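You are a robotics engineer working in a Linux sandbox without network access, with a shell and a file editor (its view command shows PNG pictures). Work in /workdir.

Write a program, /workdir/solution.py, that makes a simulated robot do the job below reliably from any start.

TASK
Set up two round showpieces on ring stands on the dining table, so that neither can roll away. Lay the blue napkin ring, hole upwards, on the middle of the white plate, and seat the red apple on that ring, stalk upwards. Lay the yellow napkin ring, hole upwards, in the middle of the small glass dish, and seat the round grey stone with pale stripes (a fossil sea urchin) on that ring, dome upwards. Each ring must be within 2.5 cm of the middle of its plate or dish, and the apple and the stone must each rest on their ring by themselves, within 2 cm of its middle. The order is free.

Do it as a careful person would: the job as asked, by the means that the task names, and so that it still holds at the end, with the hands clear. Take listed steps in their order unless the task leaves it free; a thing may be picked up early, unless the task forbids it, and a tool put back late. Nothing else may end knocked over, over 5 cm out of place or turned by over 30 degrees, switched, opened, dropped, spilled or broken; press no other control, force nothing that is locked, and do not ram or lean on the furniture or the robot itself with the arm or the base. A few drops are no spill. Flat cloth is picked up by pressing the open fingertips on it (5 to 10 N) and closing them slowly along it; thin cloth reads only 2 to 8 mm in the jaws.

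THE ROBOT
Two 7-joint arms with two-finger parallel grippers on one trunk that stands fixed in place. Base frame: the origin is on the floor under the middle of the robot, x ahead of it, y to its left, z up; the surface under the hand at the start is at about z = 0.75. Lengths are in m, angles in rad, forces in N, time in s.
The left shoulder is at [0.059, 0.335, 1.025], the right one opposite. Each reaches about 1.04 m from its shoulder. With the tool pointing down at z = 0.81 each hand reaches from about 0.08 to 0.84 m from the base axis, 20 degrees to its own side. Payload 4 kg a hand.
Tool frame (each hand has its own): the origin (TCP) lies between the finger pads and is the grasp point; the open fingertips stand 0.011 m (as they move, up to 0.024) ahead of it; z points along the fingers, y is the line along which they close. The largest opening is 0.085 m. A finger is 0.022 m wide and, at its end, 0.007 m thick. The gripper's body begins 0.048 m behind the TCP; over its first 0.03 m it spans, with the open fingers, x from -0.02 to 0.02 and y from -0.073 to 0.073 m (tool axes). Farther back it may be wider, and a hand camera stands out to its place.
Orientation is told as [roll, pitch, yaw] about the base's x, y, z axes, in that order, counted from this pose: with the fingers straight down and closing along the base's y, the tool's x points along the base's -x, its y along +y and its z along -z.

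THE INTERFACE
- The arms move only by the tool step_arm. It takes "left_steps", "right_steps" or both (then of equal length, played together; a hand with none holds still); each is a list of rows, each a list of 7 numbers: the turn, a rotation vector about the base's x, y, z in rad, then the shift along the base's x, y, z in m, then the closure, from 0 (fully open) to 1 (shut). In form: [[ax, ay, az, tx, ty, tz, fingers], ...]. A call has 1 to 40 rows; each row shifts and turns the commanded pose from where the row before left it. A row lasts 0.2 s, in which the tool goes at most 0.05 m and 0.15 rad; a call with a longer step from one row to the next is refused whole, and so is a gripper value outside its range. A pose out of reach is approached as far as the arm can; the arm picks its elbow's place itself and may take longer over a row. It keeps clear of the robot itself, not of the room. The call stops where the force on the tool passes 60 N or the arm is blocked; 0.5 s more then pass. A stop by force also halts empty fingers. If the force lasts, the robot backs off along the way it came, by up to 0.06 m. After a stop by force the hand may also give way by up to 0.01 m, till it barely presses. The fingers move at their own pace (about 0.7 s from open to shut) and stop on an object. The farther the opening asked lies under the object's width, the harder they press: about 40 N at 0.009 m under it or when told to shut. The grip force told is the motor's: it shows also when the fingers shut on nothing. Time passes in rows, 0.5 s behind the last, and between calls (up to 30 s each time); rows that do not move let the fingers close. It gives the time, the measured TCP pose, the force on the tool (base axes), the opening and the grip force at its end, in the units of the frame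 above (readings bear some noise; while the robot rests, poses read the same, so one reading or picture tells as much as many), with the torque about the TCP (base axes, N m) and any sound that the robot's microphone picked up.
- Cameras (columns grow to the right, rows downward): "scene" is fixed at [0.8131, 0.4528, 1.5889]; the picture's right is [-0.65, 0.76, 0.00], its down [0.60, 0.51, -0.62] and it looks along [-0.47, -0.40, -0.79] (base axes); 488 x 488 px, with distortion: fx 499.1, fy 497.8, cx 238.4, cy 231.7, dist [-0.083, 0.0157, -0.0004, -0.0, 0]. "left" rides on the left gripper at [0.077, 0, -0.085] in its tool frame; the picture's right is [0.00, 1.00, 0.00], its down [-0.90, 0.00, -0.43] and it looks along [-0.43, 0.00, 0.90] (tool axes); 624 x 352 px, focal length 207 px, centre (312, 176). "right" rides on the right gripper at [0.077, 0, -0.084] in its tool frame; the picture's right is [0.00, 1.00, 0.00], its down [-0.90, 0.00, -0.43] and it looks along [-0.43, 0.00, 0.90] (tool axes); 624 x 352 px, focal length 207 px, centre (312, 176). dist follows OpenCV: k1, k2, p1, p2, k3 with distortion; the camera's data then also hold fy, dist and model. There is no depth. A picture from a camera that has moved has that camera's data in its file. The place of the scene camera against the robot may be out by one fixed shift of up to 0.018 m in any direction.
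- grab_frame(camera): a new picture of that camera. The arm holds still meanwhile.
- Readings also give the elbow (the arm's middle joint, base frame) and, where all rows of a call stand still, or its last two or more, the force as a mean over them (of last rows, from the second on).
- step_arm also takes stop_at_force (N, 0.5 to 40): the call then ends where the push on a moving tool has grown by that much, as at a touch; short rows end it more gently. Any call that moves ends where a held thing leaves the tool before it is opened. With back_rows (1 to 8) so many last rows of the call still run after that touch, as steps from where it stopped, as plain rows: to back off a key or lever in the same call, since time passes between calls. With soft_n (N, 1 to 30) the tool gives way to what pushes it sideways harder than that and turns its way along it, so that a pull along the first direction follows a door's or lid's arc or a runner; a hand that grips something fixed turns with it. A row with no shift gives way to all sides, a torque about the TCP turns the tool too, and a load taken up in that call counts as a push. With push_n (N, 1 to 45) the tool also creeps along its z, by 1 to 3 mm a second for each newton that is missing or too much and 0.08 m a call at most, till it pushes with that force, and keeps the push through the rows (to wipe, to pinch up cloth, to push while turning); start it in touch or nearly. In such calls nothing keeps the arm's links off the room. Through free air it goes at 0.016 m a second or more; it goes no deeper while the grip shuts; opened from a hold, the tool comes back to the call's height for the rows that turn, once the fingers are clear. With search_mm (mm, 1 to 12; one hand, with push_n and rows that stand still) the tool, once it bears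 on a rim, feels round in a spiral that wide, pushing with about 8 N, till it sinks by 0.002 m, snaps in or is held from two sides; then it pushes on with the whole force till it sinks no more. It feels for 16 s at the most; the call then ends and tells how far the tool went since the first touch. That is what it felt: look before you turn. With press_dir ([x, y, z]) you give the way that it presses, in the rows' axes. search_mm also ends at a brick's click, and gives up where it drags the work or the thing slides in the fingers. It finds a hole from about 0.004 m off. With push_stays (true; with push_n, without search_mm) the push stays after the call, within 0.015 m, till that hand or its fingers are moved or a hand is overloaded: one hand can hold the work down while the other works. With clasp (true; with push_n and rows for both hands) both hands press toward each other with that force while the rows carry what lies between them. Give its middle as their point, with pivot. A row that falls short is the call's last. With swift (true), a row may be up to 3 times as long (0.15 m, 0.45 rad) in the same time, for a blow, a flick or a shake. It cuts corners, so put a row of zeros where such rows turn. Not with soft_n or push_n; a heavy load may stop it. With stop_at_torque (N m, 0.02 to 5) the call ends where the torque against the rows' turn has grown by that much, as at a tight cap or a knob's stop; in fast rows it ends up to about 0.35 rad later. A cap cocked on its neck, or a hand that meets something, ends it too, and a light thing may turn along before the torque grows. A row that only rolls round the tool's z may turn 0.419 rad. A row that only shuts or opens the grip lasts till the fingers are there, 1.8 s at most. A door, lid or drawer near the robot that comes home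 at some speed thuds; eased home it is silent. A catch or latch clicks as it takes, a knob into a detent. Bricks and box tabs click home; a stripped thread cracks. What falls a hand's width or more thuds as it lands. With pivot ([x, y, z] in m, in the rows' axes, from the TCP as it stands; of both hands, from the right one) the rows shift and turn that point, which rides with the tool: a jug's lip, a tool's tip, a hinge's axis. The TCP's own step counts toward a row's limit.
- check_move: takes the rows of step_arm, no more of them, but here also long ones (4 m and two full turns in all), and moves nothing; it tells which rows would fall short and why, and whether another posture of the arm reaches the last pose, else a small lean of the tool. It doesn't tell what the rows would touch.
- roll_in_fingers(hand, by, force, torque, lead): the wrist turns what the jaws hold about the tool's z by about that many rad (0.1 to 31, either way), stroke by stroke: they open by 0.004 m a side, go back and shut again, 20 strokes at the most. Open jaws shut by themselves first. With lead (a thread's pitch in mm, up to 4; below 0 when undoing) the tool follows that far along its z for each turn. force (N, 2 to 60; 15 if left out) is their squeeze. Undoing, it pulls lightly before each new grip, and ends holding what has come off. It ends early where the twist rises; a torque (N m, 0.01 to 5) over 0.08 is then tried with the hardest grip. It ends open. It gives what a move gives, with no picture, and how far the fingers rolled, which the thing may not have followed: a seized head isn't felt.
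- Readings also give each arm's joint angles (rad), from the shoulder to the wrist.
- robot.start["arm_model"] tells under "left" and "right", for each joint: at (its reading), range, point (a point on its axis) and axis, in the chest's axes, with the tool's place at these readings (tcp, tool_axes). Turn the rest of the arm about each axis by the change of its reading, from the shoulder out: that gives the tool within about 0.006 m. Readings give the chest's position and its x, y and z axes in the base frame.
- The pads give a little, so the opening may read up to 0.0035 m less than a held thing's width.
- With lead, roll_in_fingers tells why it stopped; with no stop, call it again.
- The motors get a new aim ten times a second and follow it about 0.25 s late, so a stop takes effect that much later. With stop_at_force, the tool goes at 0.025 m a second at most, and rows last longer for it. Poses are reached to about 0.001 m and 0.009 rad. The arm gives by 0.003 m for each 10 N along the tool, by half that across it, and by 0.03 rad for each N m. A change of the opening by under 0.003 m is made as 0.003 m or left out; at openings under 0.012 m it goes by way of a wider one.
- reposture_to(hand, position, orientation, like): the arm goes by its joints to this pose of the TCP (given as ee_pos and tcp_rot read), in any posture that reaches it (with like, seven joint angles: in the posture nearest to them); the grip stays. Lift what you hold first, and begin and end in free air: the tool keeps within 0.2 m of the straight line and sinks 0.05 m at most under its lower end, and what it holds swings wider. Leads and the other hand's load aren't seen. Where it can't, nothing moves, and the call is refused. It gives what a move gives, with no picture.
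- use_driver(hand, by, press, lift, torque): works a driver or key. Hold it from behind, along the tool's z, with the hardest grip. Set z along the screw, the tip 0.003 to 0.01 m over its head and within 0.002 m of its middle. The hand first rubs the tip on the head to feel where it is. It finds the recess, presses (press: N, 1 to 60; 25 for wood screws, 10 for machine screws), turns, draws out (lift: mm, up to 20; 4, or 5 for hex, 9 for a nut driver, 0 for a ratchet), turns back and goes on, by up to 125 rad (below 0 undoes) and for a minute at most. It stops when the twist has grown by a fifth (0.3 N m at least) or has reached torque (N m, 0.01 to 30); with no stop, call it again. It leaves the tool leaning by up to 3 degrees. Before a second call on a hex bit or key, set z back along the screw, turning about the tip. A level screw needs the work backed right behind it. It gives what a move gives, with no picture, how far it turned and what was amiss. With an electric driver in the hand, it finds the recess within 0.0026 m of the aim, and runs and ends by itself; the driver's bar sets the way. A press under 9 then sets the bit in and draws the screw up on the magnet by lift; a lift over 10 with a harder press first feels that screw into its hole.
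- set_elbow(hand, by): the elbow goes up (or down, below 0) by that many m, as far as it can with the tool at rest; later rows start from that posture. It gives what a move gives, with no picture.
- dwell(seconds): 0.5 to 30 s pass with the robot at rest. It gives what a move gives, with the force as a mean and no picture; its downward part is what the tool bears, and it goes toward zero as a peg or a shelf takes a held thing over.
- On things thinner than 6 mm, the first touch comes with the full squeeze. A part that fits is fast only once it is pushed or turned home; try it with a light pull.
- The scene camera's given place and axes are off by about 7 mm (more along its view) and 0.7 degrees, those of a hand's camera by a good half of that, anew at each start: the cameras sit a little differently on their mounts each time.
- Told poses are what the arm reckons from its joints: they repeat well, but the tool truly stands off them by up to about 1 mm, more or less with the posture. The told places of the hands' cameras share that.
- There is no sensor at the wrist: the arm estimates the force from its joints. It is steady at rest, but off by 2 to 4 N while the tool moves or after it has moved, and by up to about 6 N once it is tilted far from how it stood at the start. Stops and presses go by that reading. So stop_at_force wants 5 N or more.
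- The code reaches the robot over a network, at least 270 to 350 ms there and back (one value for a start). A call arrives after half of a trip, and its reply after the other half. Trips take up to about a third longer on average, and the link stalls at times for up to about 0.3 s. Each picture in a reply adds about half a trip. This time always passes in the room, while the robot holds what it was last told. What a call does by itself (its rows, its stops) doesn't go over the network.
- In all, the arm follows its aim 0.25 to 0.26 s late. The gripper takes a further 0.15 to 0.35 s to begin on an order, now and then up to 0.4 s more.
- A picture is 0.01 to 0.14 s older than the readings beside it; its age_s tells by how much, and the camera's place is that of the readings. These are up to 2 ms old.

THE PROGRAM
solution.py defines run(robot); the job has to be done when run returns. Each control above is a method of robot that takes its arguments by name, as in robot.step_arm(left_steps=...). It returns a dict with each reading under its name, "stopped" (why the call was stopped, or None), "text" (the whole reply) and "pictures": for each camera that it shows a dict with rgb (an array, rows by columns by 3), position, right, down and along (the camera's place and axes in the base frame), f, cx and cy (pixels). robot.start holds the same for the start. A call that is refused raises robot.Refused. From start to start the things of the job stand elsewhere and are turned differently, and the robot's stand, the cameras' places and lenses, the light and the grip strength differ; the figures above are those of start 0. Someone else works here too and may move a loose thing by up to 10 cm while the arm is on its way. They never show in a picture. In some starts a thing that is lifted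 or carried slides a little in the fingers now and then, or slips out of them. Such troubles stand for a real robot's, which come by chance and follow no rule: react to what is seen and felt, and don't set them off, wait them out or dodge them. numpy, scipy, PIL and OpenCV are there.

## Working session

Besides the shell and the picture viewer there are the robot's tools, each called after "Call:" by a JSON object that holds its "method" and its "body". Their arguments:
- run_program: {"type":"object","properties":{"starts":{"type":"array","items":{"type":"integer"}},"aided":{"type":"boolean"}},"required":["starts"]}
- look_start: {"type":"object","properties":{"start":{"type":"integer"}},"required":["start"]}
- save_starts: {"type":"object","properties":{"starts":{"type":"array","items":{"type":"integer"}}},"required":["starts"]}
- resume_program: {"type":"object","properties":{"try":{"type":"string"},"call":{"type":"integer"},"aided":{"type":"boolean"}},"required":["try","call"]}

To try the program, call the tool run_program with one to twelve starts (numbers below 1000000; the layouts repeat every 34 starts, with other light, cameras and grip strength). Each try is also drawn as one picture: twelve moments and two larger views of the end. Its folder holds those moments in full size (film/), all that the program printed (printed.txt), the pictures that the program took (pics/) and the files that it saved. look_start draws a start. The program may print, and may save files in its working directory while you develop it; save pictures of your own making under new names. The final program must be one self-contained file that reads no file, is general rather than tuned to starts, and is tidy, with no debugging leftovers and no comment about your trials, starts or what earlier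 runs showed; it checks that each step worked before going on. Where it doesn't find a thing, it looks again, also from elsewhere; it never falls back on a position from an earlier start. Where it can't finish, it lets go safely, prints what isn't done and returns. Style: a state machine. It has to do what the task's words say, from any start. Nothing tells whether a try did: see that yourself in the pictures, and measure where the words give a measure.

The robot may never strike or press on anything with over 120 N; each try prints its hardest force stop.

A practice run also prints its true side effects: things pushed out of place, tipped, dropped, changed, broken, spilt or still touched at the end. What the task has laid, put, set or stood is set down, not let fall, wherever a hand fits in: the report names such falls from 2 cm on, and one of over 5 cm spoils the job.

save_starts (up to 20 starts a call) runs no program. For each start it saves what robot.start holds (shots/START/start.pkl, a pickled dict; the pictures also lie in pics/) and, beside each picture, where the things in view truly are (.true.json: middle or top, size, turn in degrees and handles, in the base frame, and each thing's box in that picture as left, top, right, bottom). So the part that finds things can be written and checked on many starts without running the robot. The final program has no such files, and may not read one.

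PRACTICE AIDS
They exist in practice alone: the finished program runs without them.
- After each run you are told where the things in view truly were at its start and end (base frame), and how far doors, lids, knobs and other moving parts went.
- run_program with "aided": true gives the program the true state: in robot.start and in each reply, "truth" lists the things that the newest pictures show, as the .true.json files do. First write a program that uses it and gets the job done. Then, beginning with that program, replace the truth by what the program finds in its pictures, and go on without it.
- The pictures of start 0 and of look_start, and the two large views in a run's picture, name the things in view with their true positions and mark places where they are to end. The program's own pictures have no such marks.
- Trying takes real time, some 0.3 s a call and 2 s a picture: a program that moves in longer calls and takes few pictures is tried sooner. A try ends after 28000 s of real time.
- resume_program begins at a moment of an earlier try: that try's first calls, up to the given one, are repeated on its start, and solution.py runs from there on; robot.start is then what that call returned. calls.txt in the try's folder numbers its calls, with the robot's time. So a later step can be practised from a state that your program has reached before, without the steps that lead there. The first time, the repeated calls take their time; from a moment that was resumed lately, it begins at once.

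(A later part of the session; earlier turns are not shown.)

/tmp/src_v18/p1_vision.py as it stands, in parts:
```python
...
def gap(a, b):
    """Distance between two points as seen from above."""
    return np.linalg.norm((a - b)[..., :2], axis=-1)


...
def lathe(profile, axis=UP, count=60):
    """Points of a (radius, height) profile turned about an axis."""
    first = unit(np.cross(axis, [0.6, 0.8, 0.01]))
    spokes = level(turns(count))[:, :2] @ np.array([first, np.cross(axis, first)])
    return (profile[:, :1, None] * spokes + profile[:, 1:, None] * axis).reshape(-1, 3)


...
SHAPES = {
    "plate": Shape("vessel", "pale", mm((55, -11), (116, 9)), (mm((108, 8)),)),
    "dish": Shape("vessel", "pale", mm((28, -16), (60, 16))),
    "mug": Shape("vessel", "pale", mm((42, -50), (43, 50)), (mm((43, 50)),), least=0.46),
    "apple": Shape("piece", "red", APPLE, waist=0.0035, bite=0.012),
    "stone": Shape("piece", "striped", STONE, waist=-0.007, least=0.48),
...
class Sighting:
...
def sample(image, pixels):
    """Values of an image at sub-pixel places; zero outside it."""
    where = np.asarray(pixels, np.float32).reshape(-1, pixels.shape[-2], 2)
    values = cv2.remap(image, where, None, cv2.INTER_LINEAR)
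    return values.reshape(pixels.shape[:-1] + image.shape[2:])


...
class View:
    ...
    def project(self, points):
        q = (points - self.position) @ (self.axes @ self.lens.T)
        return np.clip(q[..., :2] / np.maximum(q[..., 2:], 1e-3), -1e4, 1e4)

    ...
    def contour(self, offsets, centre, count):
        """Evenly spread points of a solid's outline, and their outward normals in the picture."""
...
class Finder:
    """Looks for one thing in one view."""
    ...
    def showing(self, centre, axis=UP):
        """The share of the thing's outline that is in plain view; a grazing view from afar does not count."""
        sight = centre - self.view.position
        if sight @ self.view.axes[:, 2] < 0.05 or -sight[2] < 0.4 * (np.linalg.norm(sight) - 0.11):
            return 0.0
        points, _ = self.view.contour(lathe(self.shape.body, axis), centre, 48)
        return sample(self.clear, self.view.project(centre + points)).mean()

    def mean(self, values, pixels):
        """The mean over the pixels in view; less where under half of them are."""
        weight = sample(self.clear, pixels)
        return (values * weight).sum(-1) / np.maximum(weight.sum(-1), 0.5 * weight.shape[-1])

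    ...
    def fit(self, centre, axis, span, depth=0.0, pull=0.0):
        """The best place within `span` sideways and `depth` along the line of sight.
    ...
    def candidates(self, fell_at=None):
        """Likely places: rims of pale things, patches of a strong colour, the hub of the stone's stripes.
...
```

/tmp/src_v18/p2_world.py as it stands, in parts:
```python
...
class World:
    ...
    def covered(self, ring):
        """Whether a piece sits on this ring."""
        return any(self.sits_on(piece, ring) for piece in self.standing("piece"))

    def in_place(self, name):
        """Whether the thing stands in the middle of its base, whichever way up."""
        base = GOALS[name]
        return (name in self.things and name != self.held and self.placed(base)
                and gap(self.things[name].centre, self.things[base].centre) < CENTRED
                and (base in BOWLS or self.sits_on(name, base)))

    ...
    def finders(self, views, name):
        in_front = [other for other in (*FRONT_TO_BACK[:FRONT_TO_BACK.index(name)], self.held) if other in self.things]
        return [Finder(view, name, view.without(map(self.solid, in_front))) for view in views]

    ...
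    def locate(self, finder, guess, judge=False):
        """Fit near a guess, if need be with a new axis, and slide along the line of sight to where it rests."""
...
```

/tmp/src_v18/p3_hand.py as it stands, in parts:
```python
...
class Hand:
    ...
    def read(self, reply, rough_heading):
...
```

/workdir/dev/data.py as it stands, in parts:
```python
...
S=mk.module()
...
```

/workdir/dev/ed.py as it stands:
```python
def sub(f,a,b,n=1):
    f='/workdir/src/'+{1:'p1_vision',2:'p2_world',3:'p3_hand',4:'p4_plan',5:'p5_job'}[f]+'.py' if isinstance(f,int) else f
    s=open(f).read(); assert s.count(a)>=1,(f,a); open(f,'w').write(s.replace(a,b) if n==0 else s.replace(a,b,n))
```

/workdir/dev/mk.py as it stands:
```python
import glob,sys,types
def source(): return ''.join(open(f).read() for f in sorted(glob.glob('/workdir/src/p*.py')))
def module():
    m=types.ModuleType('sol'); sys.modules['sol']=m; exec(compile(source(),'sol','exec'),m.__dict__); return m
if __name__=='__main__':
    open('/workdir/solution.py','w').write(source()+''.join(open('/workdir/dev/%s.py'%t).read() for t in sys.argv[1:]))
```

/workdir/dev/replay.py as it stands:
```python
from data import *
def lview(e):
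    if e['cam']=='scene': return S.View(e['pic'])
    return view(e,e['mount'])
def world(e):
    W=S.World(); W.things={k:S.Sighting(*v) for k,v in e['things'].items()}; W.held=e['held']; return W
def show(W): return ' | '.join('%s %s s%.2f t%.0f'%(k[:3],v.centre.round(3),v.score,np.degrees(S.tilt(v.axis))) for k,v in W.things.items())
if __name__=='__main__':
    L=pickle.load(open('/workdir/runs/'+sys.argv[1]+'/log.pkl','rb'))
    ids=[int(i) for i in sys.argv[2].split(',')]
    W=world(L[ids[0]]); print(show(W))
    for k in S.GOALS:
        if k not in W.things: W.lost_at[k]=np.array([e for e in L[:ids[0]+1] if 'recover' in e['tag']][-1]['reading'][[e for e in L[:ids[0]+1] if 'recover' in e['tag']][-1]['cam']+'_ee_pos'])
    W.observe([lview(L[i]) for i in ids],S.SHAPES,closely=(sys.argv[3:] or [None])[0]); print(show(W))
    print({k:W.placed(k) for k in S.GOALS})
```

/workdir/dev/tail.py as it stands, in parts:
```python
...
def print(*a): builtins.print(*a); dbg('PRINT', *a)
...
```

```bash
cd /workdir; cat dev/data.py dev/crops.py dev/ed.py; ls runs | tail -n +58 | tr '\n' ' '; python3 - <<'E'
import pickle
L=pickle.load(open('/workdir/runs/023_start83/log.pkl','rb'))
print(len(L)); print(L[24]['tag'], L[24]['truth'])
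E
```

```text
import sys,os; sys.path.insert(0,'/workdir/dev')
from lib import *; import mk
S=mk.module()
np.set_printoptions(suppress=True,linewidth=200,precision=4)
NAME={'blue':'blue ring','yellow':'yellow ring','white':'white ring'}
def mounts(name,L):
    f='/workdir/runs/%s/mount.pkl'%name
    if os.path.exists(f): return pickle.load(open(f,'rb'))
    M={}
    for h in('left','right'):
        es=[e for e in L if e['tag'] in('start','survey') and e['cam']==h]
        t,R=tool(es[0]); p=es[0]['pic']; o=R.T@(p['position']-t); A=R.T@S.View.told_axes(p)
        M[h]=(o+S.camera_shift([S.View(e['pic'],o,A) for e in es]),A)
    pickle.dump(M,open(f,'wb')); return M
def view(e,M):
    if e['cam']=='scene': return S.View(e['pic'])
    t,R=tool(e); o,A=M[e['cam']]; v=S.View(e['pic'],t+R@o,R@A)
    v.clear=v.without([t+p@R.T for p in S.finger_parts(e['reading'][e['cam']+'_gripper_width'])])
    return v
def shots(pat='00[34]_start*',keep=lambda e:True):
    for name,L in logs(pat):
        M=mounts(name,L)
        for e in L:
            if keep(e): yield name,e,view(e,M),{NAME.get(k,k):c for k,c in true_things(e).items()}
from replay import *
# usage: run ids name
L=pickle.load(open('/workdir/runs/'+sys.argv[1]+'/log.pkl','rb')); name=sys.argv[3]
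TN={'apple':'apple','stone':'fossil sea urchin'}
ims=[]
for i in map(int,sys.argv[2].split(',')):
    e=L[i]; v=lview(e); ts=[t for t in e['truth'] if t['name']==TN.get(name,'napkin ring')]
    ref=e['things'].get(name,(v.position,))[0]
    t=min(ts,key=lambda t:np.linalg.norm(t['centre']-ref),default=None) or dict(centre=ref if name in e['things'] else c,tilt='?'); c=np.array(t['centre'])
    u=v.project(c); half=S.SHAPES[name].radius*1.7*v.lens[0,0]/((c-v.position)@v.axes[:,2]); k=150/half
    M=np.array([[k,0,150-k*u[0]],[0,k,150-k*u[1]]]); im=cv2.warpAffine(e['pic']['rgb'][...,::-1],M,(300,300),flags=cv2.INTER_CUBIC)
    nx=L[min(i+1,len(L)-1)]['things'].get(name)
    if nx and len(sys.argv)>4:
        p,_=v.contour(S.lathe(S.SHAPES[name].body,nx[1]),nx[0],40)
        for q in v.project(nx[0]+p): cv2.circle(im,tuple(int(a) for a in M@[*q,1]),1,(0,255,0),-1)
        q=v.project(nx[0]+nx[1]*S.SHAPES[name].body[-1,1]); cv2.circle(im,tuple(int(a) for a in M@[*q,1]),3,(255,255,0),1)
    cv2.putText(im,'%d t%s'%(i,t['tilt']),(5,20),0,0.6,(0,255,255),2); ims.append(im)
cv2.imwrite('/workdir/dev/m1.png',grid(ims,min(5,len(ims))))
def sub(f,a,b,n=1):
    f='/workdir/src/'+{1:'p1_vision',2:'p2_world',3:'p3_hand',4:'p4_plan',5:'p5_job'}[f]+'.py' if isinstance(f,int) else f
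    s=open(f).read(); assert s.count(a)>=1,(f,a); open(f,'w').write(s.replace(a,b) if n==0 else s.replace(a,b,n))
016_start35 016_start36 016_start37 016_start38 016_start46 017_start39 017_start40 017_start41 017_start42 017_start43 017_start52 018_start40 018_start41 018_start44 018_start45 018_start47 018_start48 019_start41 019_start44 019_start49 019_start50 019_start51 019_start53 020_start68 020_start69 020_start70 020_start71 020_start72 020_start73 020_start74 020_start75 020_start76 020_start80 021_start68 021_start69 021_start70 021_start71 022_start114 022_start77 022_start78 022_start79 022_start81 022_start82 023_start79 023_start82 023_start83 023_start84 023_start85 023_start86 267
24 recover apple [{'name': 'napkin ring', 'centre': [0.452, -0.009, 0.768], 'size': [0.046, 0.046, 0.026], 'yaw': 138.0, 'tilt': 0, 'foot_top_z': [0.755, 0.781]}, {'name': 'table plate', 'top': [0.452, -0.009, 0.755], 'size': [0.111, 0.111], 'yaw': 93.0}, {'name': 'apple', 'centre': [0.52, 0.039, 0.799], 'size': [0.075, 0.075, 0.065], 'yaw': 96.0, 'tilt': 14, 'foot_top_z': [0.755, 0.844]}, {'name': 'napkin ring', 'centre': [0.502, 0.26, 0.763], 'size': [0.046, 0.046, 0.026], 'yaw': -41.0, 'tilt': 0, 'foot_top_z': [0.75, 0.776]}, {'name': 'table dish', 'top': [0.64, 0.13, 0.754], 'size': [0.055, 0.055], 'yaw': 90.0}, {'name': 'fossil sea urchin', 'centre': [0.67, -0.02, 0.763], 'size': [0.042, 0.042, 0.027], 'yaw': 90.0, 'tilt': 0, 'foot_top_z': [0.75, 0.777]}, {'name': 'dinner plate', 'centre': [0.452, -0.009, 0.761], 'size': [0.23, 0.23, 0.022], 'yaw': 93.0, 'tilt': 0, 'foot_top_z': [0.75, 0.772]}, {'name': 'glass dish', 'centre': [0.64, 0.13, 0.766], 'size': [0.12, 0.117, 0.032], 'yaw': 90.0, 'tilt': 0, 'foot_top_z': [0.75, 0.782]}, {'name': 'chequered mug', 'centre': [0.556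, -0.177, 0.8], 'size': [0.125, 0.086, 0.1], 'yaw': -70.0, 'tilt': 0, 'foot_top_z': [0.75, 0.85], 'handles': [[0.575, -0.23, 0.807]]}, {'name': 'napkin ring', 'centre': [0.6, -0.35, 0.763], 'size': [0.046, 0.046, 0.026], 'yaw': 90.0, 'tilt': 0, 'foot_top_z': [0.75, 0.776]}, {'name': 'dining chair', 'centre': [0.442, -0.081, 0.404], 'size': [0.47, 0.483, 0.808], 'yaw': 92.0, 'tilt': 0, 'foot_top_z': [0.0, 0.808]}]
```

```bash
cd /workdir/dev; cat > t_blue.py <<'E'
from replay import *
import glob
# collect views with true ring places
out=[]
seen=set()
for d in sorted(glob.glob('/workdir/runs/01[1-9]_*')+glob.glob('/workdir/runs/02*'))[::-1]:
    k=int(d.split('start')[1])
    if k in seen: continue
    try: L=pickle.load(open(d+'/log.pkl','rb'))
    except Exception: continue
    if len(L)<9 or 'mount' not in L[5]: continue
    seen.add(k); n=0
    for i,e in enumerate(L):
        if i<5 or 'blue ring' not in e['things'] or not e['truth']: continue
        b=e['things']['blue ring'][0]
        ts=[t for t in e['truth'] if t['name']=='napkin ring' and np.linalg.norm(t['centre']-b)<0.01 and t['tilt']<5]
        if not ts or e['cam']=='scene': continue
        c=np.array(ts[0]['centre']); v=lview(e); W=world(e)
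        if any(t['name']=='apple' and S.gap(np.array(t['centre']),c)<0.03 for t in e['truth']): continue
        f=W.finders([v],'blue ring')[0] if W.held!='blue ring' else S.Finder(v,'blue ring',v.clear)
        if f.showing(c)<0.6: continue
        s=f.fit(c,S.UP,0.004)
        out.append(dict(run=os.path.basename(d),i=i,k=k,e=e,c=c,score=s.score,dist=s.distance,plate=abs(c[2]-0.768)<0.002 and S.gap(c,W.things['plate'].centre)<0.03 if 'plate' in W.things else False,held=W.held))
        n+=1
        if n>=14: break
pickle.dump(out,open('/tmp/blue.pkl','wb'))
print(len(out))
import collections
R=collections.defaultdict(list)
for o in out: R[o['k'],o['plate']].append(o['score'])
for pl in (0,1): print(pl,[(k[0],round(float(min(v)),2),round(float(np.median(v)),2)) for k,v in sorted(R.items(),key=lambda kv:np.median(kv[1])) if k[1]==pl][:14])
E
time python3 t_blue.py
```

```text
691
0 [(51, 0.63, 0.78), (8, 0.74, 0.79), (44, 0.58, 0.79), (36, 0.8, 0.8), (47, 0.63, 0.81), (19, 0.66, 0.81), (11, 0.24, 0.83), (37, 0.74, 0.83), (53, 0.7, 0.84), (81, 0.81, 0.84), (50, 0.83, 0.84), (7, 0.84, 0.85), (68, 0.74, 0.85), (0, 0.84, 0.85)]
1 [(35, 0.47, 0.47), (39, 0.45, 0.47), (34, 0.48, 0.49), (76, 0.47, 0.49), (77, 0.49, 0.51), (72, 0.51, 0.52), (4, 0.52, 0.55), (45, 0.51, 0.56), (83, 0.48, 0.56), (44, 0.56, 0.57), (47, 0.53, 0.58), (42, 0.54, 0.58), (68, 0.57, 0.58), (74, 0.58, 0.58)]
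real	0m36.068s
user	0m30.333s
sys	0m4.749s
```

```bash
cd /workdir/dev; cat > t_blue2.py <<'E'
from replay import *
O=pickle.load(open('/tmp/blue.pkl','rb'))
import collections
R=collections.defaultdict(list)
def io(v,name,c,f):
    p,n=v.contour(S.lathe(S.SHAPES[name].body),c,56); px=v.project(c+p)
    size=v.lens[0,0]*S.SHAPES[name].radius/np.linalg.norm(c-v.position); st=n*max(1.5,0.12*size)
    ok=S.sample(f.clear,px)>0.9
    return S.sample(v.smooth,px-st)[ok],S.sample(v.smooth,px+st)[ok]
x=lambda c:(c[:,2]-c[:,0])/(c.mean(1)+20)
for o in O:
    e=o['e']; v=lview(e); W=world(e)
    if W.held=='blue ring': continue
    f=W.finders([v],'blue ring')[0]; s=f.fit(o['c'],S.UP,0.004)
    a,b=io(v,'blue ring',s.centre,f); R[o['k'],'plate' if o['plate'] else 'table'].append([*np.percentile(x(a),[20,50,80]),*np.percentile(x(b),[20,50,80]),np.median(a[:,0]),np.median(b[:,0])])
    for n in ('white ring','stone'):
      if n in W.things:
        f=W.finders([v],n)[0]
        if f.showing(W.things[n].centre)>0.8:
            s=f.fit(W.things[n].centre,S.UP,0.004); a,b=io(v,n,s.centre,f); R[o['k'],n].append([*np.percentile(x(a),[20,50,80]),*np.percentile(x(b),[20,50,80]),np.median(a[:,0]),np.median(b[:,0])])
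for w in ('table','plate','white ring','stone'):
    A=np.array([[k[0],*np.median(v,0)] for k,v in R.items() if k[1]==w]); A=A[np.argsort(A[:,2])]
    print(w,len(A)); print(A[[0,1,2,len(A)//2,-3,-2,-1]].round(2))
E
time python3 t_blue2.py
```

```text
table 60
[[76.    0.08  0.12  0.24 -1.01 -0.84 -0.79 77.96 82.19]
 [73.    0.08  0.14  0.26 -1.04 -0.92 -0.88 91.28 99.44]
 [34.    0.06  0.16  0.33 -1.02 -0.87 -0.78 83.79 96.12]
 [68.    0.18  0.26  0.4  -0.73 -0.66 -0.59 65.66 68.65]
 [85.    0.31  0.39  0.54 -0.88 -0.77 -0.49 74.09 73.02]
 [84.    0.34  0.39  0.5  -0.75 -0.59 -0.54 60.54 57.45]
 [ 7.    0.46  0.55  0.64 -0.61 -0.54 -0.49 71.73 73.03]]
plate 58
[[ 39.    -0.35  -0.14   0.08  -0.45  -0.36  -0.3  118.13 239.18]
 [ 35.    -0.45  -0.1    0.05  -0.49  -0.39  -0.33 137.42 226.29]
 [ 34.    -0.48  -0.1    0.06  -0.52  -0.44  -0.34 116.98 213.18]
 [ 44.    -0.26   0.03   0.08  -0.38  -0.32  -0.3  132.54 209.63]
 [ 12.     0.14   0.2    0.29  -0.4   -0.36  -0.27 110.77 230.29]
 [ 86.     0.17   0.25   0.37  -0.41  -0.36  -0.22  95.12 188.34]
 [ 79.     0.21   0.26   0.33  -0.29  -0.24  -0.17 101.92 204.18]]
white ring 34
[[ 81.    -0.39  -0.36  -0.32  -0.95  -0.87  -0.78 244.53 139.9 ]
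 [ 49.    -0.3   -0.29  -0.25  -0.99  -0.91  -0.79 244.59 116.79]
 [ 37.    -0.33  -0.28  -0.17  -0.77  -0.53  -0.37 219.69 132.41]
 [ 45.    -0.28  -0.22  -0.17  -0.92  -0.75  -0.55 248.92 184.15]
 [ 84.    -0.14  -0.13  -0.06  -0.73  -0.67  -0.62 206.71  97.06]
 [ 72.    -0.17  -0.11   0.    -0.63  -0.59  -0.44 234.14 198.39]
 [ 51.    -0.06   0.03   0.09  -0.6   -0.05   0.06 168.92 135.57]]
stone 45
[[ 52.    -0.6   -0.52  -0.34  -0.92  -0.87  -0.81 155.72 109.48]
 [ 13.    -0.71  -0.51  -0.28  -0.89  -0.85  -0.8  154.41 105.95]
 [  4.    -0.67  -0.48  -0.27  -0.83  -0.74  -0.7  166.45 116.03]
 [ 19.    -0.57  -0.31  -0.23  -0.84  -0.79  -0.69 155.24  96.4 ]
 [  2.    -0.34  -0.21  -0.17  -0.73  -0.61  -0.59 161.56 117.35]
 [ 79.    -0.35  -0.21  -0.07  -0.62  -0.55  -0.45 148.85  99.31]
 [ 51.    -0.37  -0.12   0.01  -0.7   -0.67  -0.53 146.89 112.23]]
real	0m20.264s
user	0m18.335s
sys	0m1.964s
```

```bash
cd /workdir/dev; cat > t_blue3.py <<'E'
from replay import *
O=pickle.load(open('/tmp/blue.pkl','rb'))
import collections
ramp=S.ramp
def classes(v):
    r,g,b=cv2.split(v.smooth); mean=(r+g+b)/3+20; x=(b-r)/mean
    return dict(old=ramp(x,-0.15,0.05),
      low=ramp(x,-0.3,-0.05),
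      lowdark=ramp(x,-0.3,-0.05)*ramp(r,230,170),
      add=ramp(x,-0.15,0.05)+ramp(r,210,130),
      lin=ramp(x,-0.3,0.1)*1.5,
      diff=ramp(b-r,-60,-10),
      diff2=ramp(b-r,-50,0),
      logr=ramp(x,-0.2,0.05)*1.3-np.log(r+20),
      )
R=collections.defaultdict(list)
for o in O[::2]:
    e=o['e']; v=lview(e); W=world(e); C=classes(v)
    if W.held=='blue ring': continue
    f=W.finders([v],'blue ring')[0]
    for k,c in C.items():
        f.colour=c.astype(np.float32); s=f.fit(o['c'],S.UP,0.004)
        R[k,'plate' if o['plate'] else 'table'].append((s.score,1000*S.gap(s.centre,o['c'])))
        for n in ('white ring','stone','yellow ring'):
            if n in W.things and n!=W.held:
                g=S.Finder(v,'blue ring',v.clear); g.colour=f.colour
                if g.showing(W.things[n].centre)>0.8: R[k,n].append((g.fit(W.things[n].centre,S.UP,0.006).score,0))
for k in C:
    print('%8s'%k,*['%s %s e%.1f'%(w,np.percentile(np.array(R[k,w])[:,0],[0,5,50]).round(2),np.mean(np.array(R[k,w])[:,1])) for w in ('plate','table')],*['%s %s'%(w,np.percentile(np.array(R[k,w])[:,0],[50,95,100]).round(2)) for w in ('white ring','stone','yellow ring')])
E
time python3 t_blue3.py
```

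```text
     old plate [0.45 0.49 0.69] e2.1 table [0.24 0.72 0.86] e0.9 white ring [0.09 0.32 0.38] stone [0.06 0.14 0.24] yellow ring [0.09 0.09 0.09]
     low plate [0.47 0.58 0.73] e2.0 table [0.29 0.69 0.86] e0.9 white ring [0.39 0.62 0.72] stone [0.15 0.23 0.29] yellow ring [0.09 0.09 0.09]
 lowdark plate [0.53 0.56 0.75] e1.9 table [0.37 0.7  0.86] e0.9 white ring [0.16 0.43 0.52] stone [0.14 0.23 0.29] yellow ring [0.09 0.09 0.09]
     add plate [0.61 0.72 0.82] e1.8 table [0.47 0.76 0.86] e0.9 white ring [0.2  0.42 0.42] stone [0.08 0.17 0.24] yellow ring [0.16 0.25 0.29]
     lin plate [0.54 0.6  0.78] e2.0 table [0.31 0.75 0.86] e0.9 white ring [0.38 0.6  0.7 ] stone [0.15 0.23 0.29] yellow ring [0.09 0.09 0.09]
    diff plate [0.47 0.63 0.76] e1.9 table [0.35 0.62 0.8 ] e0.9 white ring [0.32 0.54 0.66] stone [0.18 0.24 0.27] yellow ring [0.09 0.09 0.09]
   diff2 plate [0.56 0.59 0.75] e2.0 table [0.33 0.66 0.84] e1.0 white ring [0.22 0.43 0.59] stone [0.16 0.22 0.25] yellow ring [0.09 0.09 0.1 ]
    logr plate [0.61 0.69 0.82] e1.9 table [0.43 0.78 0.86] e0.9 white ring [0.2  0.33 0.36] stone [0.17 0.19 0.22] yellow ring [0.09 0.16 0.19]
real	0m24.860s
user	0m23.891s
sys	0m1.034s
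```

```bash
cd /workdir/dev; cat > t_blue4.py <<'E'
from replay import *
import re
src=open('t_blue3.py').read()
O=pickle.load(open('/tmp/blue.pkl','rb'))
import collections
ramp=S.ramp
def classes(v):
    r,g,b=cv2.split(v.smooth); mean=(r+g+b)/3+20; x=(b-r)/mean
    return dict(old=ramp(x,-0.15,0.05),
      logr=ramp(x,-0.2,0.05)*1.3-np.log(r+20),
      add=ramp(x,-0.15,0.05)+ramp(r,210,130),
      a2=ramp(x,-0.2,0.05)+0.6*ramp(r,220,100),
      a3=ramp(x,-0.15,0.05)+0.7*ramp(r,240,100),
      a4=ramp(x,-0.15,0.05)-r/180,
      )
R=collections.defaultdict(list)
for o in O[int(sys.argv[1])::6]:
    e=o['e']; v=lview(e); W=world(e); C=classes(v)
    if W.held=='blue ring': continue
    f=W.finders([v],'blue ring')[0]
    for k,c in C.items():
        f.colour=c.astype(np.float32); s=f.fit(o['c'],S.UP,0.004)
        R[k,'plate' if o['plate'] else 'table'].append(s.score)
        cs=f.candidates(); d=[S.gap(c,o['c']) for c in cs]
        R[k,'rank'].append(int(np.argmin(d)) if len(d) and min(d)<0.02 else 9)
        gs=[W.locate(f,S.Sighting(c,S.UP)) for c in cs]
        R[k,'ghost'].append(max([g.score for g in gs if S.gap(g.centre,o['c'])>0.04 and f.showing(g.centre)>0.5],default=0))
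for k in C:
    print('%6s'%k,*['%s %s'%(w,np.percentile(R[k,w],[0,5,50]).round(2)) for w in ('plate','table')],'ghost',np.percentile(R[k,'ghost'],[50,90,97,100]).round(2),'rank',np.bincount(R[k,'rank']))
E
(python3 t_blue4.py 0 > /tmp/a0 & python3 t_blue4.py 3 > /tmp/a1; wait); cat /tmp/a0 /tmp/a1
```

```text
   old plate [0.45 0.49 0.65] table [0.24 0.75 0.86] ghost [0.15 0.25 0.28 0.38] rank [109   4   0   1   0   1   0   0   0   1]
  logr plate [0.66 0.7  0.81] table [0.43 0.8  0.86] ghost [0.08 0.18 0.26 0.31] rank [  0   0   0   0   1   1   0   0   0 114]
   add plate [0.62 0.72 0.82] table [0.47 0.8  0.86] ghost [0.22 0.28 0.31 0.38] rank [107   3   3   3]
    a2 plate [0.58 0.64 0.79] table [0.39 0.8  0.86] ghost [0.19 0.25 0.27 0.49] rank [115   1]
    a3 plate [0.6  0.64 0.78] table [0.4  0.8  0.86] ghost [0.2  0.24 0.28 0.41] rank [115   1]
    a4 plate [0.63 0.67 0.79] table [0.43 0.8  0.85] ghost [0.14 0.27 0.29 0.3 ] rank [114   2]
   old plate [0.47 0.49 0.73] table [0.65 0.75 0.86] ghost [0.14 0.26 0.29 0.48] rank [105   7   3]
  logr plate [0.69 0.7  0.82] table [0.75 0.8  0.86] ghost [0.   0.19 0.23 0.29] rank [  1   1   0   0   0   2   0   0   0 111]
   add plate [0.72 0.74 0.82] table [0.73 0.77 0.86] ghost [0.21 0.26 0.29 0.31] rank [104   9   1   0   0   0   0   0   0   1]
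    a2 plate [0.61 0.66 0.79] table [0.74 0.77 0.86] ghost [0.17 0.24 0.28 0.44] rank [112   2   0   0   0   0   0   0   0   1]
    a3 plate [0.63 0.65 0.79] table [0.74 0.78 0.86] ghost [0.19 0.24 0.27 0.33] rank [111   3   0   0   0   0   0   0   0   1]
    a4 plate [0.67 0.68 0.8 ] table [0.74 0.78 0.84] ghost [0.13 0.25 0.28 0.3 ] rank [109   5   1]
```

```bash
cd /workdir/dev; python3 - <<'E'
from ed import sub
sub(1,'"blue": ramp((b - r) / mean, -0.15, 0.05),','"blue": ramp((b - r) / mean, -0.15, 0.05) + (100 - r) / 180,    # on the plate it stands out as dark')
E
sed -i 's#a4=ramp(x,-0.15,0.05)-r/180#a5=ramp(x,-0.15,0.05)+(100-r)/180#; /logr=/d; /add=/d; /a2=/d; /a3=/d' t_blue4.py
(python3 t_blue4.py 1 > /tmp/a0 & python3 t_blue4.py 4 > /tmp/a1; wait); cat /tmp/a0 /tmp/a1
sed -i "s#glob.glob('/workdir/runs/01\[1-9\]_\*')#glob.glob('/workdir/runs/01[1-9]_*')+glob.glob('/workdir/runs/02[023]_*')#" t_margin.py
(python3 t_margin.py 0 > /tmp/a0 & python3 t_margin.py 1 > /tmp/a1; wait); cat /tmp/a0 /tmp/a1
```

```text
   old plate [0.45 0.5  0.68] table [0.63 0.78 0.86] ghost [0.15 0.26 0.28 0.43] rank [101  11   1   0   1]
    a5 plate [0.63 0.68 0.79] table [0.68 0.79 0.85] ghost [0.23 0.28 0.3  0.35] rank [111   2   0   0   0   0   0   0   0   1]
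   old plate [0.47 0.49 0.69] table [0.49 0.69 0.86] ghost [0.14 0.24 0.28 0.33] rank [103   7   4   0   1]
    a5 plate [0.62 0.66 0.81] table [0.67 0.76 0.85] ghost [0.23 0.27 0.29 0.32] rank [115]
plate 31 [(1.53, 12, 0.41), (1.57, 114, 0.41), (1.61, 50, 0.47)] far 0
dish 31 [(0.54, 80, 0.45), (0.66, 12, 0.44), (0.74, 46, 0.44)] far 0
mug 31 [(0.39, 50, 0.33), (0.86, 10, 0.33), (0.91, 76, 0.34)] far 0
apple 31 [(1.8, 50, 0.36), (1.85, 36, 0.36), (2.18, 12, 0.43)] far 0
stone 31 [(-9.0, 34, np.float64(0.48091893410968195), np.float64(0.009438735556253375)), (1.25, 36, 0.47), (1.27, 50, 0.46)] far 0
blue ring 31 [(1.19, 76, 0.38), (1.25, 50, 0.38), (1.31, 52, 0.37)] far 0
yellow ring 31 [(-9.0, 6, np.float64(0.915626412384518), np.float64(0.014714389662468413)), (1.3, 86, 0.39), (1.36, 80, 0.35)] far 1
white ring 31 [(0.53, 50, 0.36), (0.67, 114, 0.4), (0.71, 10, 0.36)] far 0
plate 29 [(1.44, 17, 0.47), (1.69, 53, 0.48), (1.78, 11, 0.45)] far 0
dish 29 [(1.07, 75, 0.38), (1.07, 83, 0.39), (1.09, 7, 0.37)] far 0
mug 29 [(0.6, 81, 0.34), (1.03, 75, 0.34), (1.08, 51, 0.33)] far 0
apple 29 [(2.12, 75, 0.36), (2.15, 81, 0.37), (2.17, 83, 0.37)] far 0
stone 29 [(1.37, 13, 0.48), (1.56, 1, 0.45), (1.61, 77, 0.43)] far 0
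blue ring 29 [(1.19, 9, 0.38), (1.48, 81, 0.36), (1.6, 7, 0.37)] far 0
yellow ring 29 [(1.39, 13, 0.35), (1.44, 83, 0.36), (1.53, 81, 0.35)] far 0
white ring 29 [(0.45, 77, 0.34), (0.51, 51, 0.35), (0.51, 81, 0.36)] far 0
```

```bash
cd /workdir/dev; cat > t_worst.py <<'E'
from replay import *
import glob,collections
TN={'apple':'apple','stone':'fossil sea urchin','dish':'glass dish','plate':'dinner plate','mug':'chequered mug'}
R=collections.defaultdict(list); seen=set()
for d in sorted(glob.glob('/workdir/runs/01[1-9]_*')+glob.glob('/workdir/runs/02[023]_*'))[::-1]:
    k=int(d.split('start')[1])
    if k in seen or k%2!=int(sys.argv[1]): continue
    try: L=pickle.load(open(d+'/log.pkl','rb'))
    except Exception: continue
    if len(L)<9 or 'mount' not in L[5]: continue
    seen.add(k)
    for i,e in list(enumerate(L))[8:60]:
        if e['cam']=='scene' or not e['truth'] or not any(w in e['tag'] for w in ('approach','carry','set_down','release','review')): continue
        v=lview(e); W=world(e)
        for n,s in W.things.items():
            if n==W.held or s.tipped or (S.SHAPES[n].kind=='ring' and W.covered(n)): continue
            if n in('mug','white ring') and 'review' not in e['tag']: continue
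            ts=[t for t in e['truth'] if t['name']==TN.get(n,'napkin ring') and np.linalg.norm(t['centre']-s.centre)<(0.03 if n=='mug' else 0.007) and t['tilt']<12]
            if not ts: continue
            f=W.finders([v],n)[0]
            if f.showing(s.centre)<=0.6: continue
            g=W.locate(f,s)
            ctx='placed' if n in S.GOALS and W.in_place(n) else 'start'
            R[n,ctx].append((g.score,os.path.basename(d),i,g.distance))
pickle.dump(dict(R),open('/tmp/worst%s.pkl'%sys.argv[1],'wb'))
E
time (python3 t_worst.py 0 & python3 t_worst.py 1; wait); cat > t_worst2.py <<'E'
import pickle,numpy as np
A,B=[pickle.load(open('/tmp/worst%d.pkl'%i,'rb')) for i in (0,1)]
for k in sorted(A):
    r=sorted(A[k]+B.get(k,[])); s=np.array([x[0] for x in r])
    print(k,len(r),np.percentile(s,[1,5,50]).round(2),[(round(float(x[0]),2),x[1][2:].replace('start',''),x[2],round(float(x[3]),2)) for x in r[:4]])
E
python3 t_worst2.py
```

```text
('apple', 'placed') 56 [0.72 0.74 0.79] [(0.7, '5_17', 59, 0.39), (0.74, '5_13', 44, 0.19), (0.74, '4_16', 59, 0.19), (0.75, '0_72', 37, 0.42)]
('apple', 'start') 439 [0.69 0.74 0.81] [(0.6, '6_46', 21, 0.46), (0.67, '2_77', 57, 0.29), (0.67, '6_38', 57, 0.31), (0.67, '6_38', 51, 0.29)]
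('blue ring', 'placed') 341 [0.05 0.08 0.79] [(0.05, '4_16', 57, 0.17), (0.05, '1_9', 39, 0.16), (0.05, '1_3', 22, 0.16), (0.05, '9_53', 52, 0.17)]
('blue ring', 'start') 512 [0.67 0.75 0.84] [(0.53, '3_11', 31, 0.3), (0.58, '3_79', 53, 0.3), (0.59, '3_79', 54, 0.28), (0.66, '3_85', 57, 0.32)]
('dish', 'start') 567 [0.65 0.76 0.86] [(0.52, '5_17', 35, 0.2), (0.61, '3_85', 42, 0.25), (0.61, '5_13', 49, 0.16), (0.61, '3_79', 57, 0.33)]
('mug', 'start') 25 [0.54 0.55 0.62] [(0.53, '1_0', 41, 0.36), (0.55, '0_70', 36, 0.55), (0.55, '0_68', 37, 0.36), (0.58, '1_9', 58, 0.36)]
('plate', 'start') 653 [0.63 0.72 0.84] [(0.57, '9_49', 43, 0.36), (0.58, '9_53', 52, 0.18), (0.61, '2_77', 29, 0.18), (0.61, '9_44', 48, 0.19)]
('stone', 'placed') 33 [0.47 0.55 0.66] [(0.44, '4_15', 45, 0.53), (0.55, '0_76', 37, 0.52), (0.55, '0_71', 37, 0.52), (0.56, '0_73', 37, 0.53)]
('stone', 'start') 563 [0.51 0.58 0.73] [(0.45, '1_6', 50, 0.52), (0.46, '1_0', 41, 0.56), (0.46, '1_1', 43, 0.53), (0.49, '1_9', 58, 0.56)]
('white ring', 'start') 20 [0.82 0.85 0.88] [(0.81, '1_12', 49, 0.4), (0.85, '0_73', 37, 0.37), (0.85, '1_1', 43, 0.36), (0.85, '1_5', 41, 0.36)]
('yellow ring', 'placed') 76 [0.05 0.43 0.78] [(0.05, '0_80', 38, 0.17), (0.05, '1_12', 45, 0.18), (0.42, '1_0', 37, 0.16), (0.43, '1_6', 46, 0.17)]
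('yellow ring', 'start') 430 [0.24 0.65 0.85] [(0.04, '3_84', 52, 0.28), (0.05, '3_86', 34, 0.24), (0.12, '7_52', 38, 0.25), (0.16, '8_45', 57, 0.26)]
real	1m4.037s
user	1m54.918s
sys	0m3.158s
```

```bash
cd /workdir/dev; python3 - <<'E'
s=open('t_worst.py').read()
s=s.replace("        for n,s in W.things.items():\n","""        if W.held and i+1<len(L) and W.held in L[i+1]['things']: W.things[W.held]=S.Sighting(*L[i+1]['things'][W.held])
        for n,s in W.things.items():
""")
s=s.replace("if n in('mug','white ring') and 'review' not in e['tag']: continue","if 'ring' not in n or n=='white ring': continue")
open('t_worst.py','w').write(s)
E
python3 t_worst.py 0 & python3 t_worst.py 1; wait; python3 t_worst2.py; python3 - <<'E'
import pickle
for r,i in (('023_start84',52),('023_start86',34),('017_start52',38),('018_start45',57)):
    L=pickle.load(open('/workdir/runs/%s/log.pkl'%r,'rb')); print(r,L[i]['tag'],L[i]['held'])
E
```

```text
('blue ring', 'placed') 304 [0.62 0.67 0.8 ] [(0.49, '3_83', 34, 0.25), (0.59, '3_83', 54, 0.3), (0.6, '3_83', 45, 0.3), (0.62, '3_85', 48, 0.25)]
('blue ring', 'start') 514 [0.67 0.75 0.84] [(0.58, '3_79', 53, 0.3), (0.59, '3_79', 54, 0.28), (0.66, '3_85', 57, 0.32), (0.67, '6_34', 54, 0.28)]
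('yellow ring', 'placed') 56 [0.63 0.67 0.81] [(0.62, '1_4', 48, 0.16), (0.64, '5_17', 35, 0.2), (0.65, '9_41', 59, 0.21), (0.67, '5_13', 59, 0.17)]
('yellow ring', 'start') 423 [0.6  0.66 0.85] [(0.52, '8_47', 34, 0.22), (0.57, '7_43', 53, 0.43), (0.58, '3_85', 41, 0.51), (0.58, '8_47', 20, 0.4)]
023_start84 52 carry apple apple
023_start86 34 carry apple apple
017_start52 38 carry apple apple
018_start45 57 carry apple apple
```

```bash
cd /workdir/dev; cat heights.py; python3 heights.py 020 | head -60
```

```text
import sys,re,glob
for d in sorted(glob.glob('/workdir/runs/%s_*'%sys.argv[1])):
    t=open(d+'/out.txt').read().split('\n'); out=[]; name=None
    for i,l in enumerate(t):
        m=re.match(r'  plan (\w+).* -> (\S)',l)
        if m: name=m.group(1)+('*' if m.group(2)=='[' else '')
        if l=='CARRY':
            m=next((re.search(r'n\d+ \[ *\S+ +\S+ +([\d.]+)',x) for x in t[i+1:i+4] if re.search(r'n\d+ \[',x)),None)
            if m: out.append('%s %.3f'%(name[:2]+name[-1].strip('abcdefghijklmnopqrstuvwxyz'),float(m.group(1))))
    print(d[-8:],' '.join(out))
_start68 bl 0.813 ap 0.836 ye 0.823 st 0.820
_start69 bl 0.814 ap 0.836 ye 0.824 st 0.822
_start70 bl 0.812 ap 0.836 ye 0.824 st 0.820
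_start71 bl 0.813 ap 0.838 ye 0.823 st 0.821
_start72 bl 0.814 ap 0.839 ye 0.823 st 0.821
_start73 bl 0.813 ap 0.835 ye 0.823 st 0.821
_start74 bl 0.813 ap 0.837 ye 0.824 st 0.818
_start75 bl 0.813 ap 0.836 ye 0.823 st 0.821
_start76 bl 0.813 ap 0.836 ye 0.823 st 0.821
_start80 bl 0.813 ap 0.835 ye 0.822 ye 0.822 st 0.821
```

```bash
cd /workdir; ls runs/023_start84; grep -l "nothing is left" runs/0{11,12,14,15,16,17,20}_*/printed.txt; cat runs/020_start80/printed.txt; cat dev/hookdrop.py
```

```text
calls.txt
film
film.png
log.pkl
out.txt
pics
printed.txt
solution.py
runs/011_start12/printed.txt
runs/011_start6/printed.txt
runs/012_start10/printed.txt
runs/012_start11/printed.txt
runs/012_start13/printed.txt
runs/012_start14/printed.txt
runs/012_start15/printed.txt
runs/012_start8/printed.txt
runs/014_start13/printed.txt
runs/014_start14/printed.txt
runs/014_start15/printed.txt
runs/014_start16/printed.txt
runs/015_start13/printed.txt
runs/015_start17/printed.txt
runs/015_start18/printed.txt
runs/015_start19/printed.txt
runs/016_start34/printed.txt
runs/016_start35/printed.txt
runs/016_start36/printed.txt
runs/016_start37/printed.txt
runs/016_start38/printed.txt
runs/016_start46/printed.txt
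runs/017_start39/printed.txt
runs/017_start40/printed.txt
runs/017_start41/printed.txt
runs/017_start42/printed.txt
runs/017_start43/printed.txt
runs/017_start52/printed.txt
runs/020_start80/printed.txt
CARRY: nothing is left between the fingers
Done: the blue ring stands on the plate.
Done: the apple stands on the blue ring.
Done: the yellow ring stands on the dish.
Done: the stone stands on the yellow ring.

def setup(j):
    rng = np.random.default_rng(int(j.robot.start['pictures']['scene']['rgb'].sum()) % 100000)
    budget = dict(BUDGET); plan = {}
    def hook(h, k):
        e = j.errand; rows = [list(r) for r in k[h + '_steps']]
        if not e or not e.hand.gripping or _J['state'] != 'carry' or budget.get(e.name, 0) <= 0 or not e.base: return k
        lateral = np.linalg.norm(np.sum(rows, 0)[3:5])
        if lateral < 0.02 or (lateral > 0.07 and rng.random() < 0.2): return k
        budget[e.name] -= 1
        i = int(rng.integers(max(0, len(rows) - 7), max(1, len(rows) - 2))); rows = rows[:i + 3]
        for r in rows[i:]: r[6] = max(0.0, 1 - (2 * SHAPES[e.name].radius + 0.006) / OPEN)
        rows.append([0] * 6 + [rows[-1][6]])
        dbg('PRINT FORCED DROP', e.name, np.round(e.hand.pose.position + np.sum(rows[:i + 2], 0)[3:6], 3))
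        return {h + '_steps': rows}
    _J['hook'] = hook
BUDGET = {'blue ring': 1, 'apple': 2, 'yellow ring': 1, 'stone': 2}
```

```bash
cd /workdir; cp -r src /tmp/src_v19; python3 dev/mk.py tail; cat dev/summ.py
```

```text
import sys,glob,re,pickle,numpy as np
for d in sorted(glob.glob('/workdir/runs/%s_start*'%sys.argv[1]),key=lambda d:int(d.split('start')[-1])):
    t=open(d+'/out.txt').read().split('\n')
    plans=[re.sub(r'\s+',' ',l[7:]).replace(' ring','').replace('pick ','').replace('place ','').replace('.','') for l in t if l.startswith('  plan')]
    F=[np.linalg.norm(eval(m)) for l in t for m in re.findall(r' F (\[.*?\])',l)]
    print(d.split('/')[-1],'checks',sum('check:' in l for l in t),'maxF %.0f'%max(F),'done',sum(l.startswith('PRINT Done') for l in t))
    print('    ',' | '.join(plans))
    for l in t:
        if l.startswith('PRINT') and not l.startswith('PRINT Done') or l=='SEARCH': print('    !',l[:150])
    L=pickle.load(open(d+'/log.pkl','rb')); T={}
    for e in L[-3:]:
        for x in [x for x in e['truth'] or [] if 'centre' in x]: T[x['name']+str(np.round(x['centre'],2))]=x.get('tilt')
    print('     end tilts',{k.split('[')[0][:6]+k[k.index('['):][:5]:v for k,v in T.items() if v})
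```

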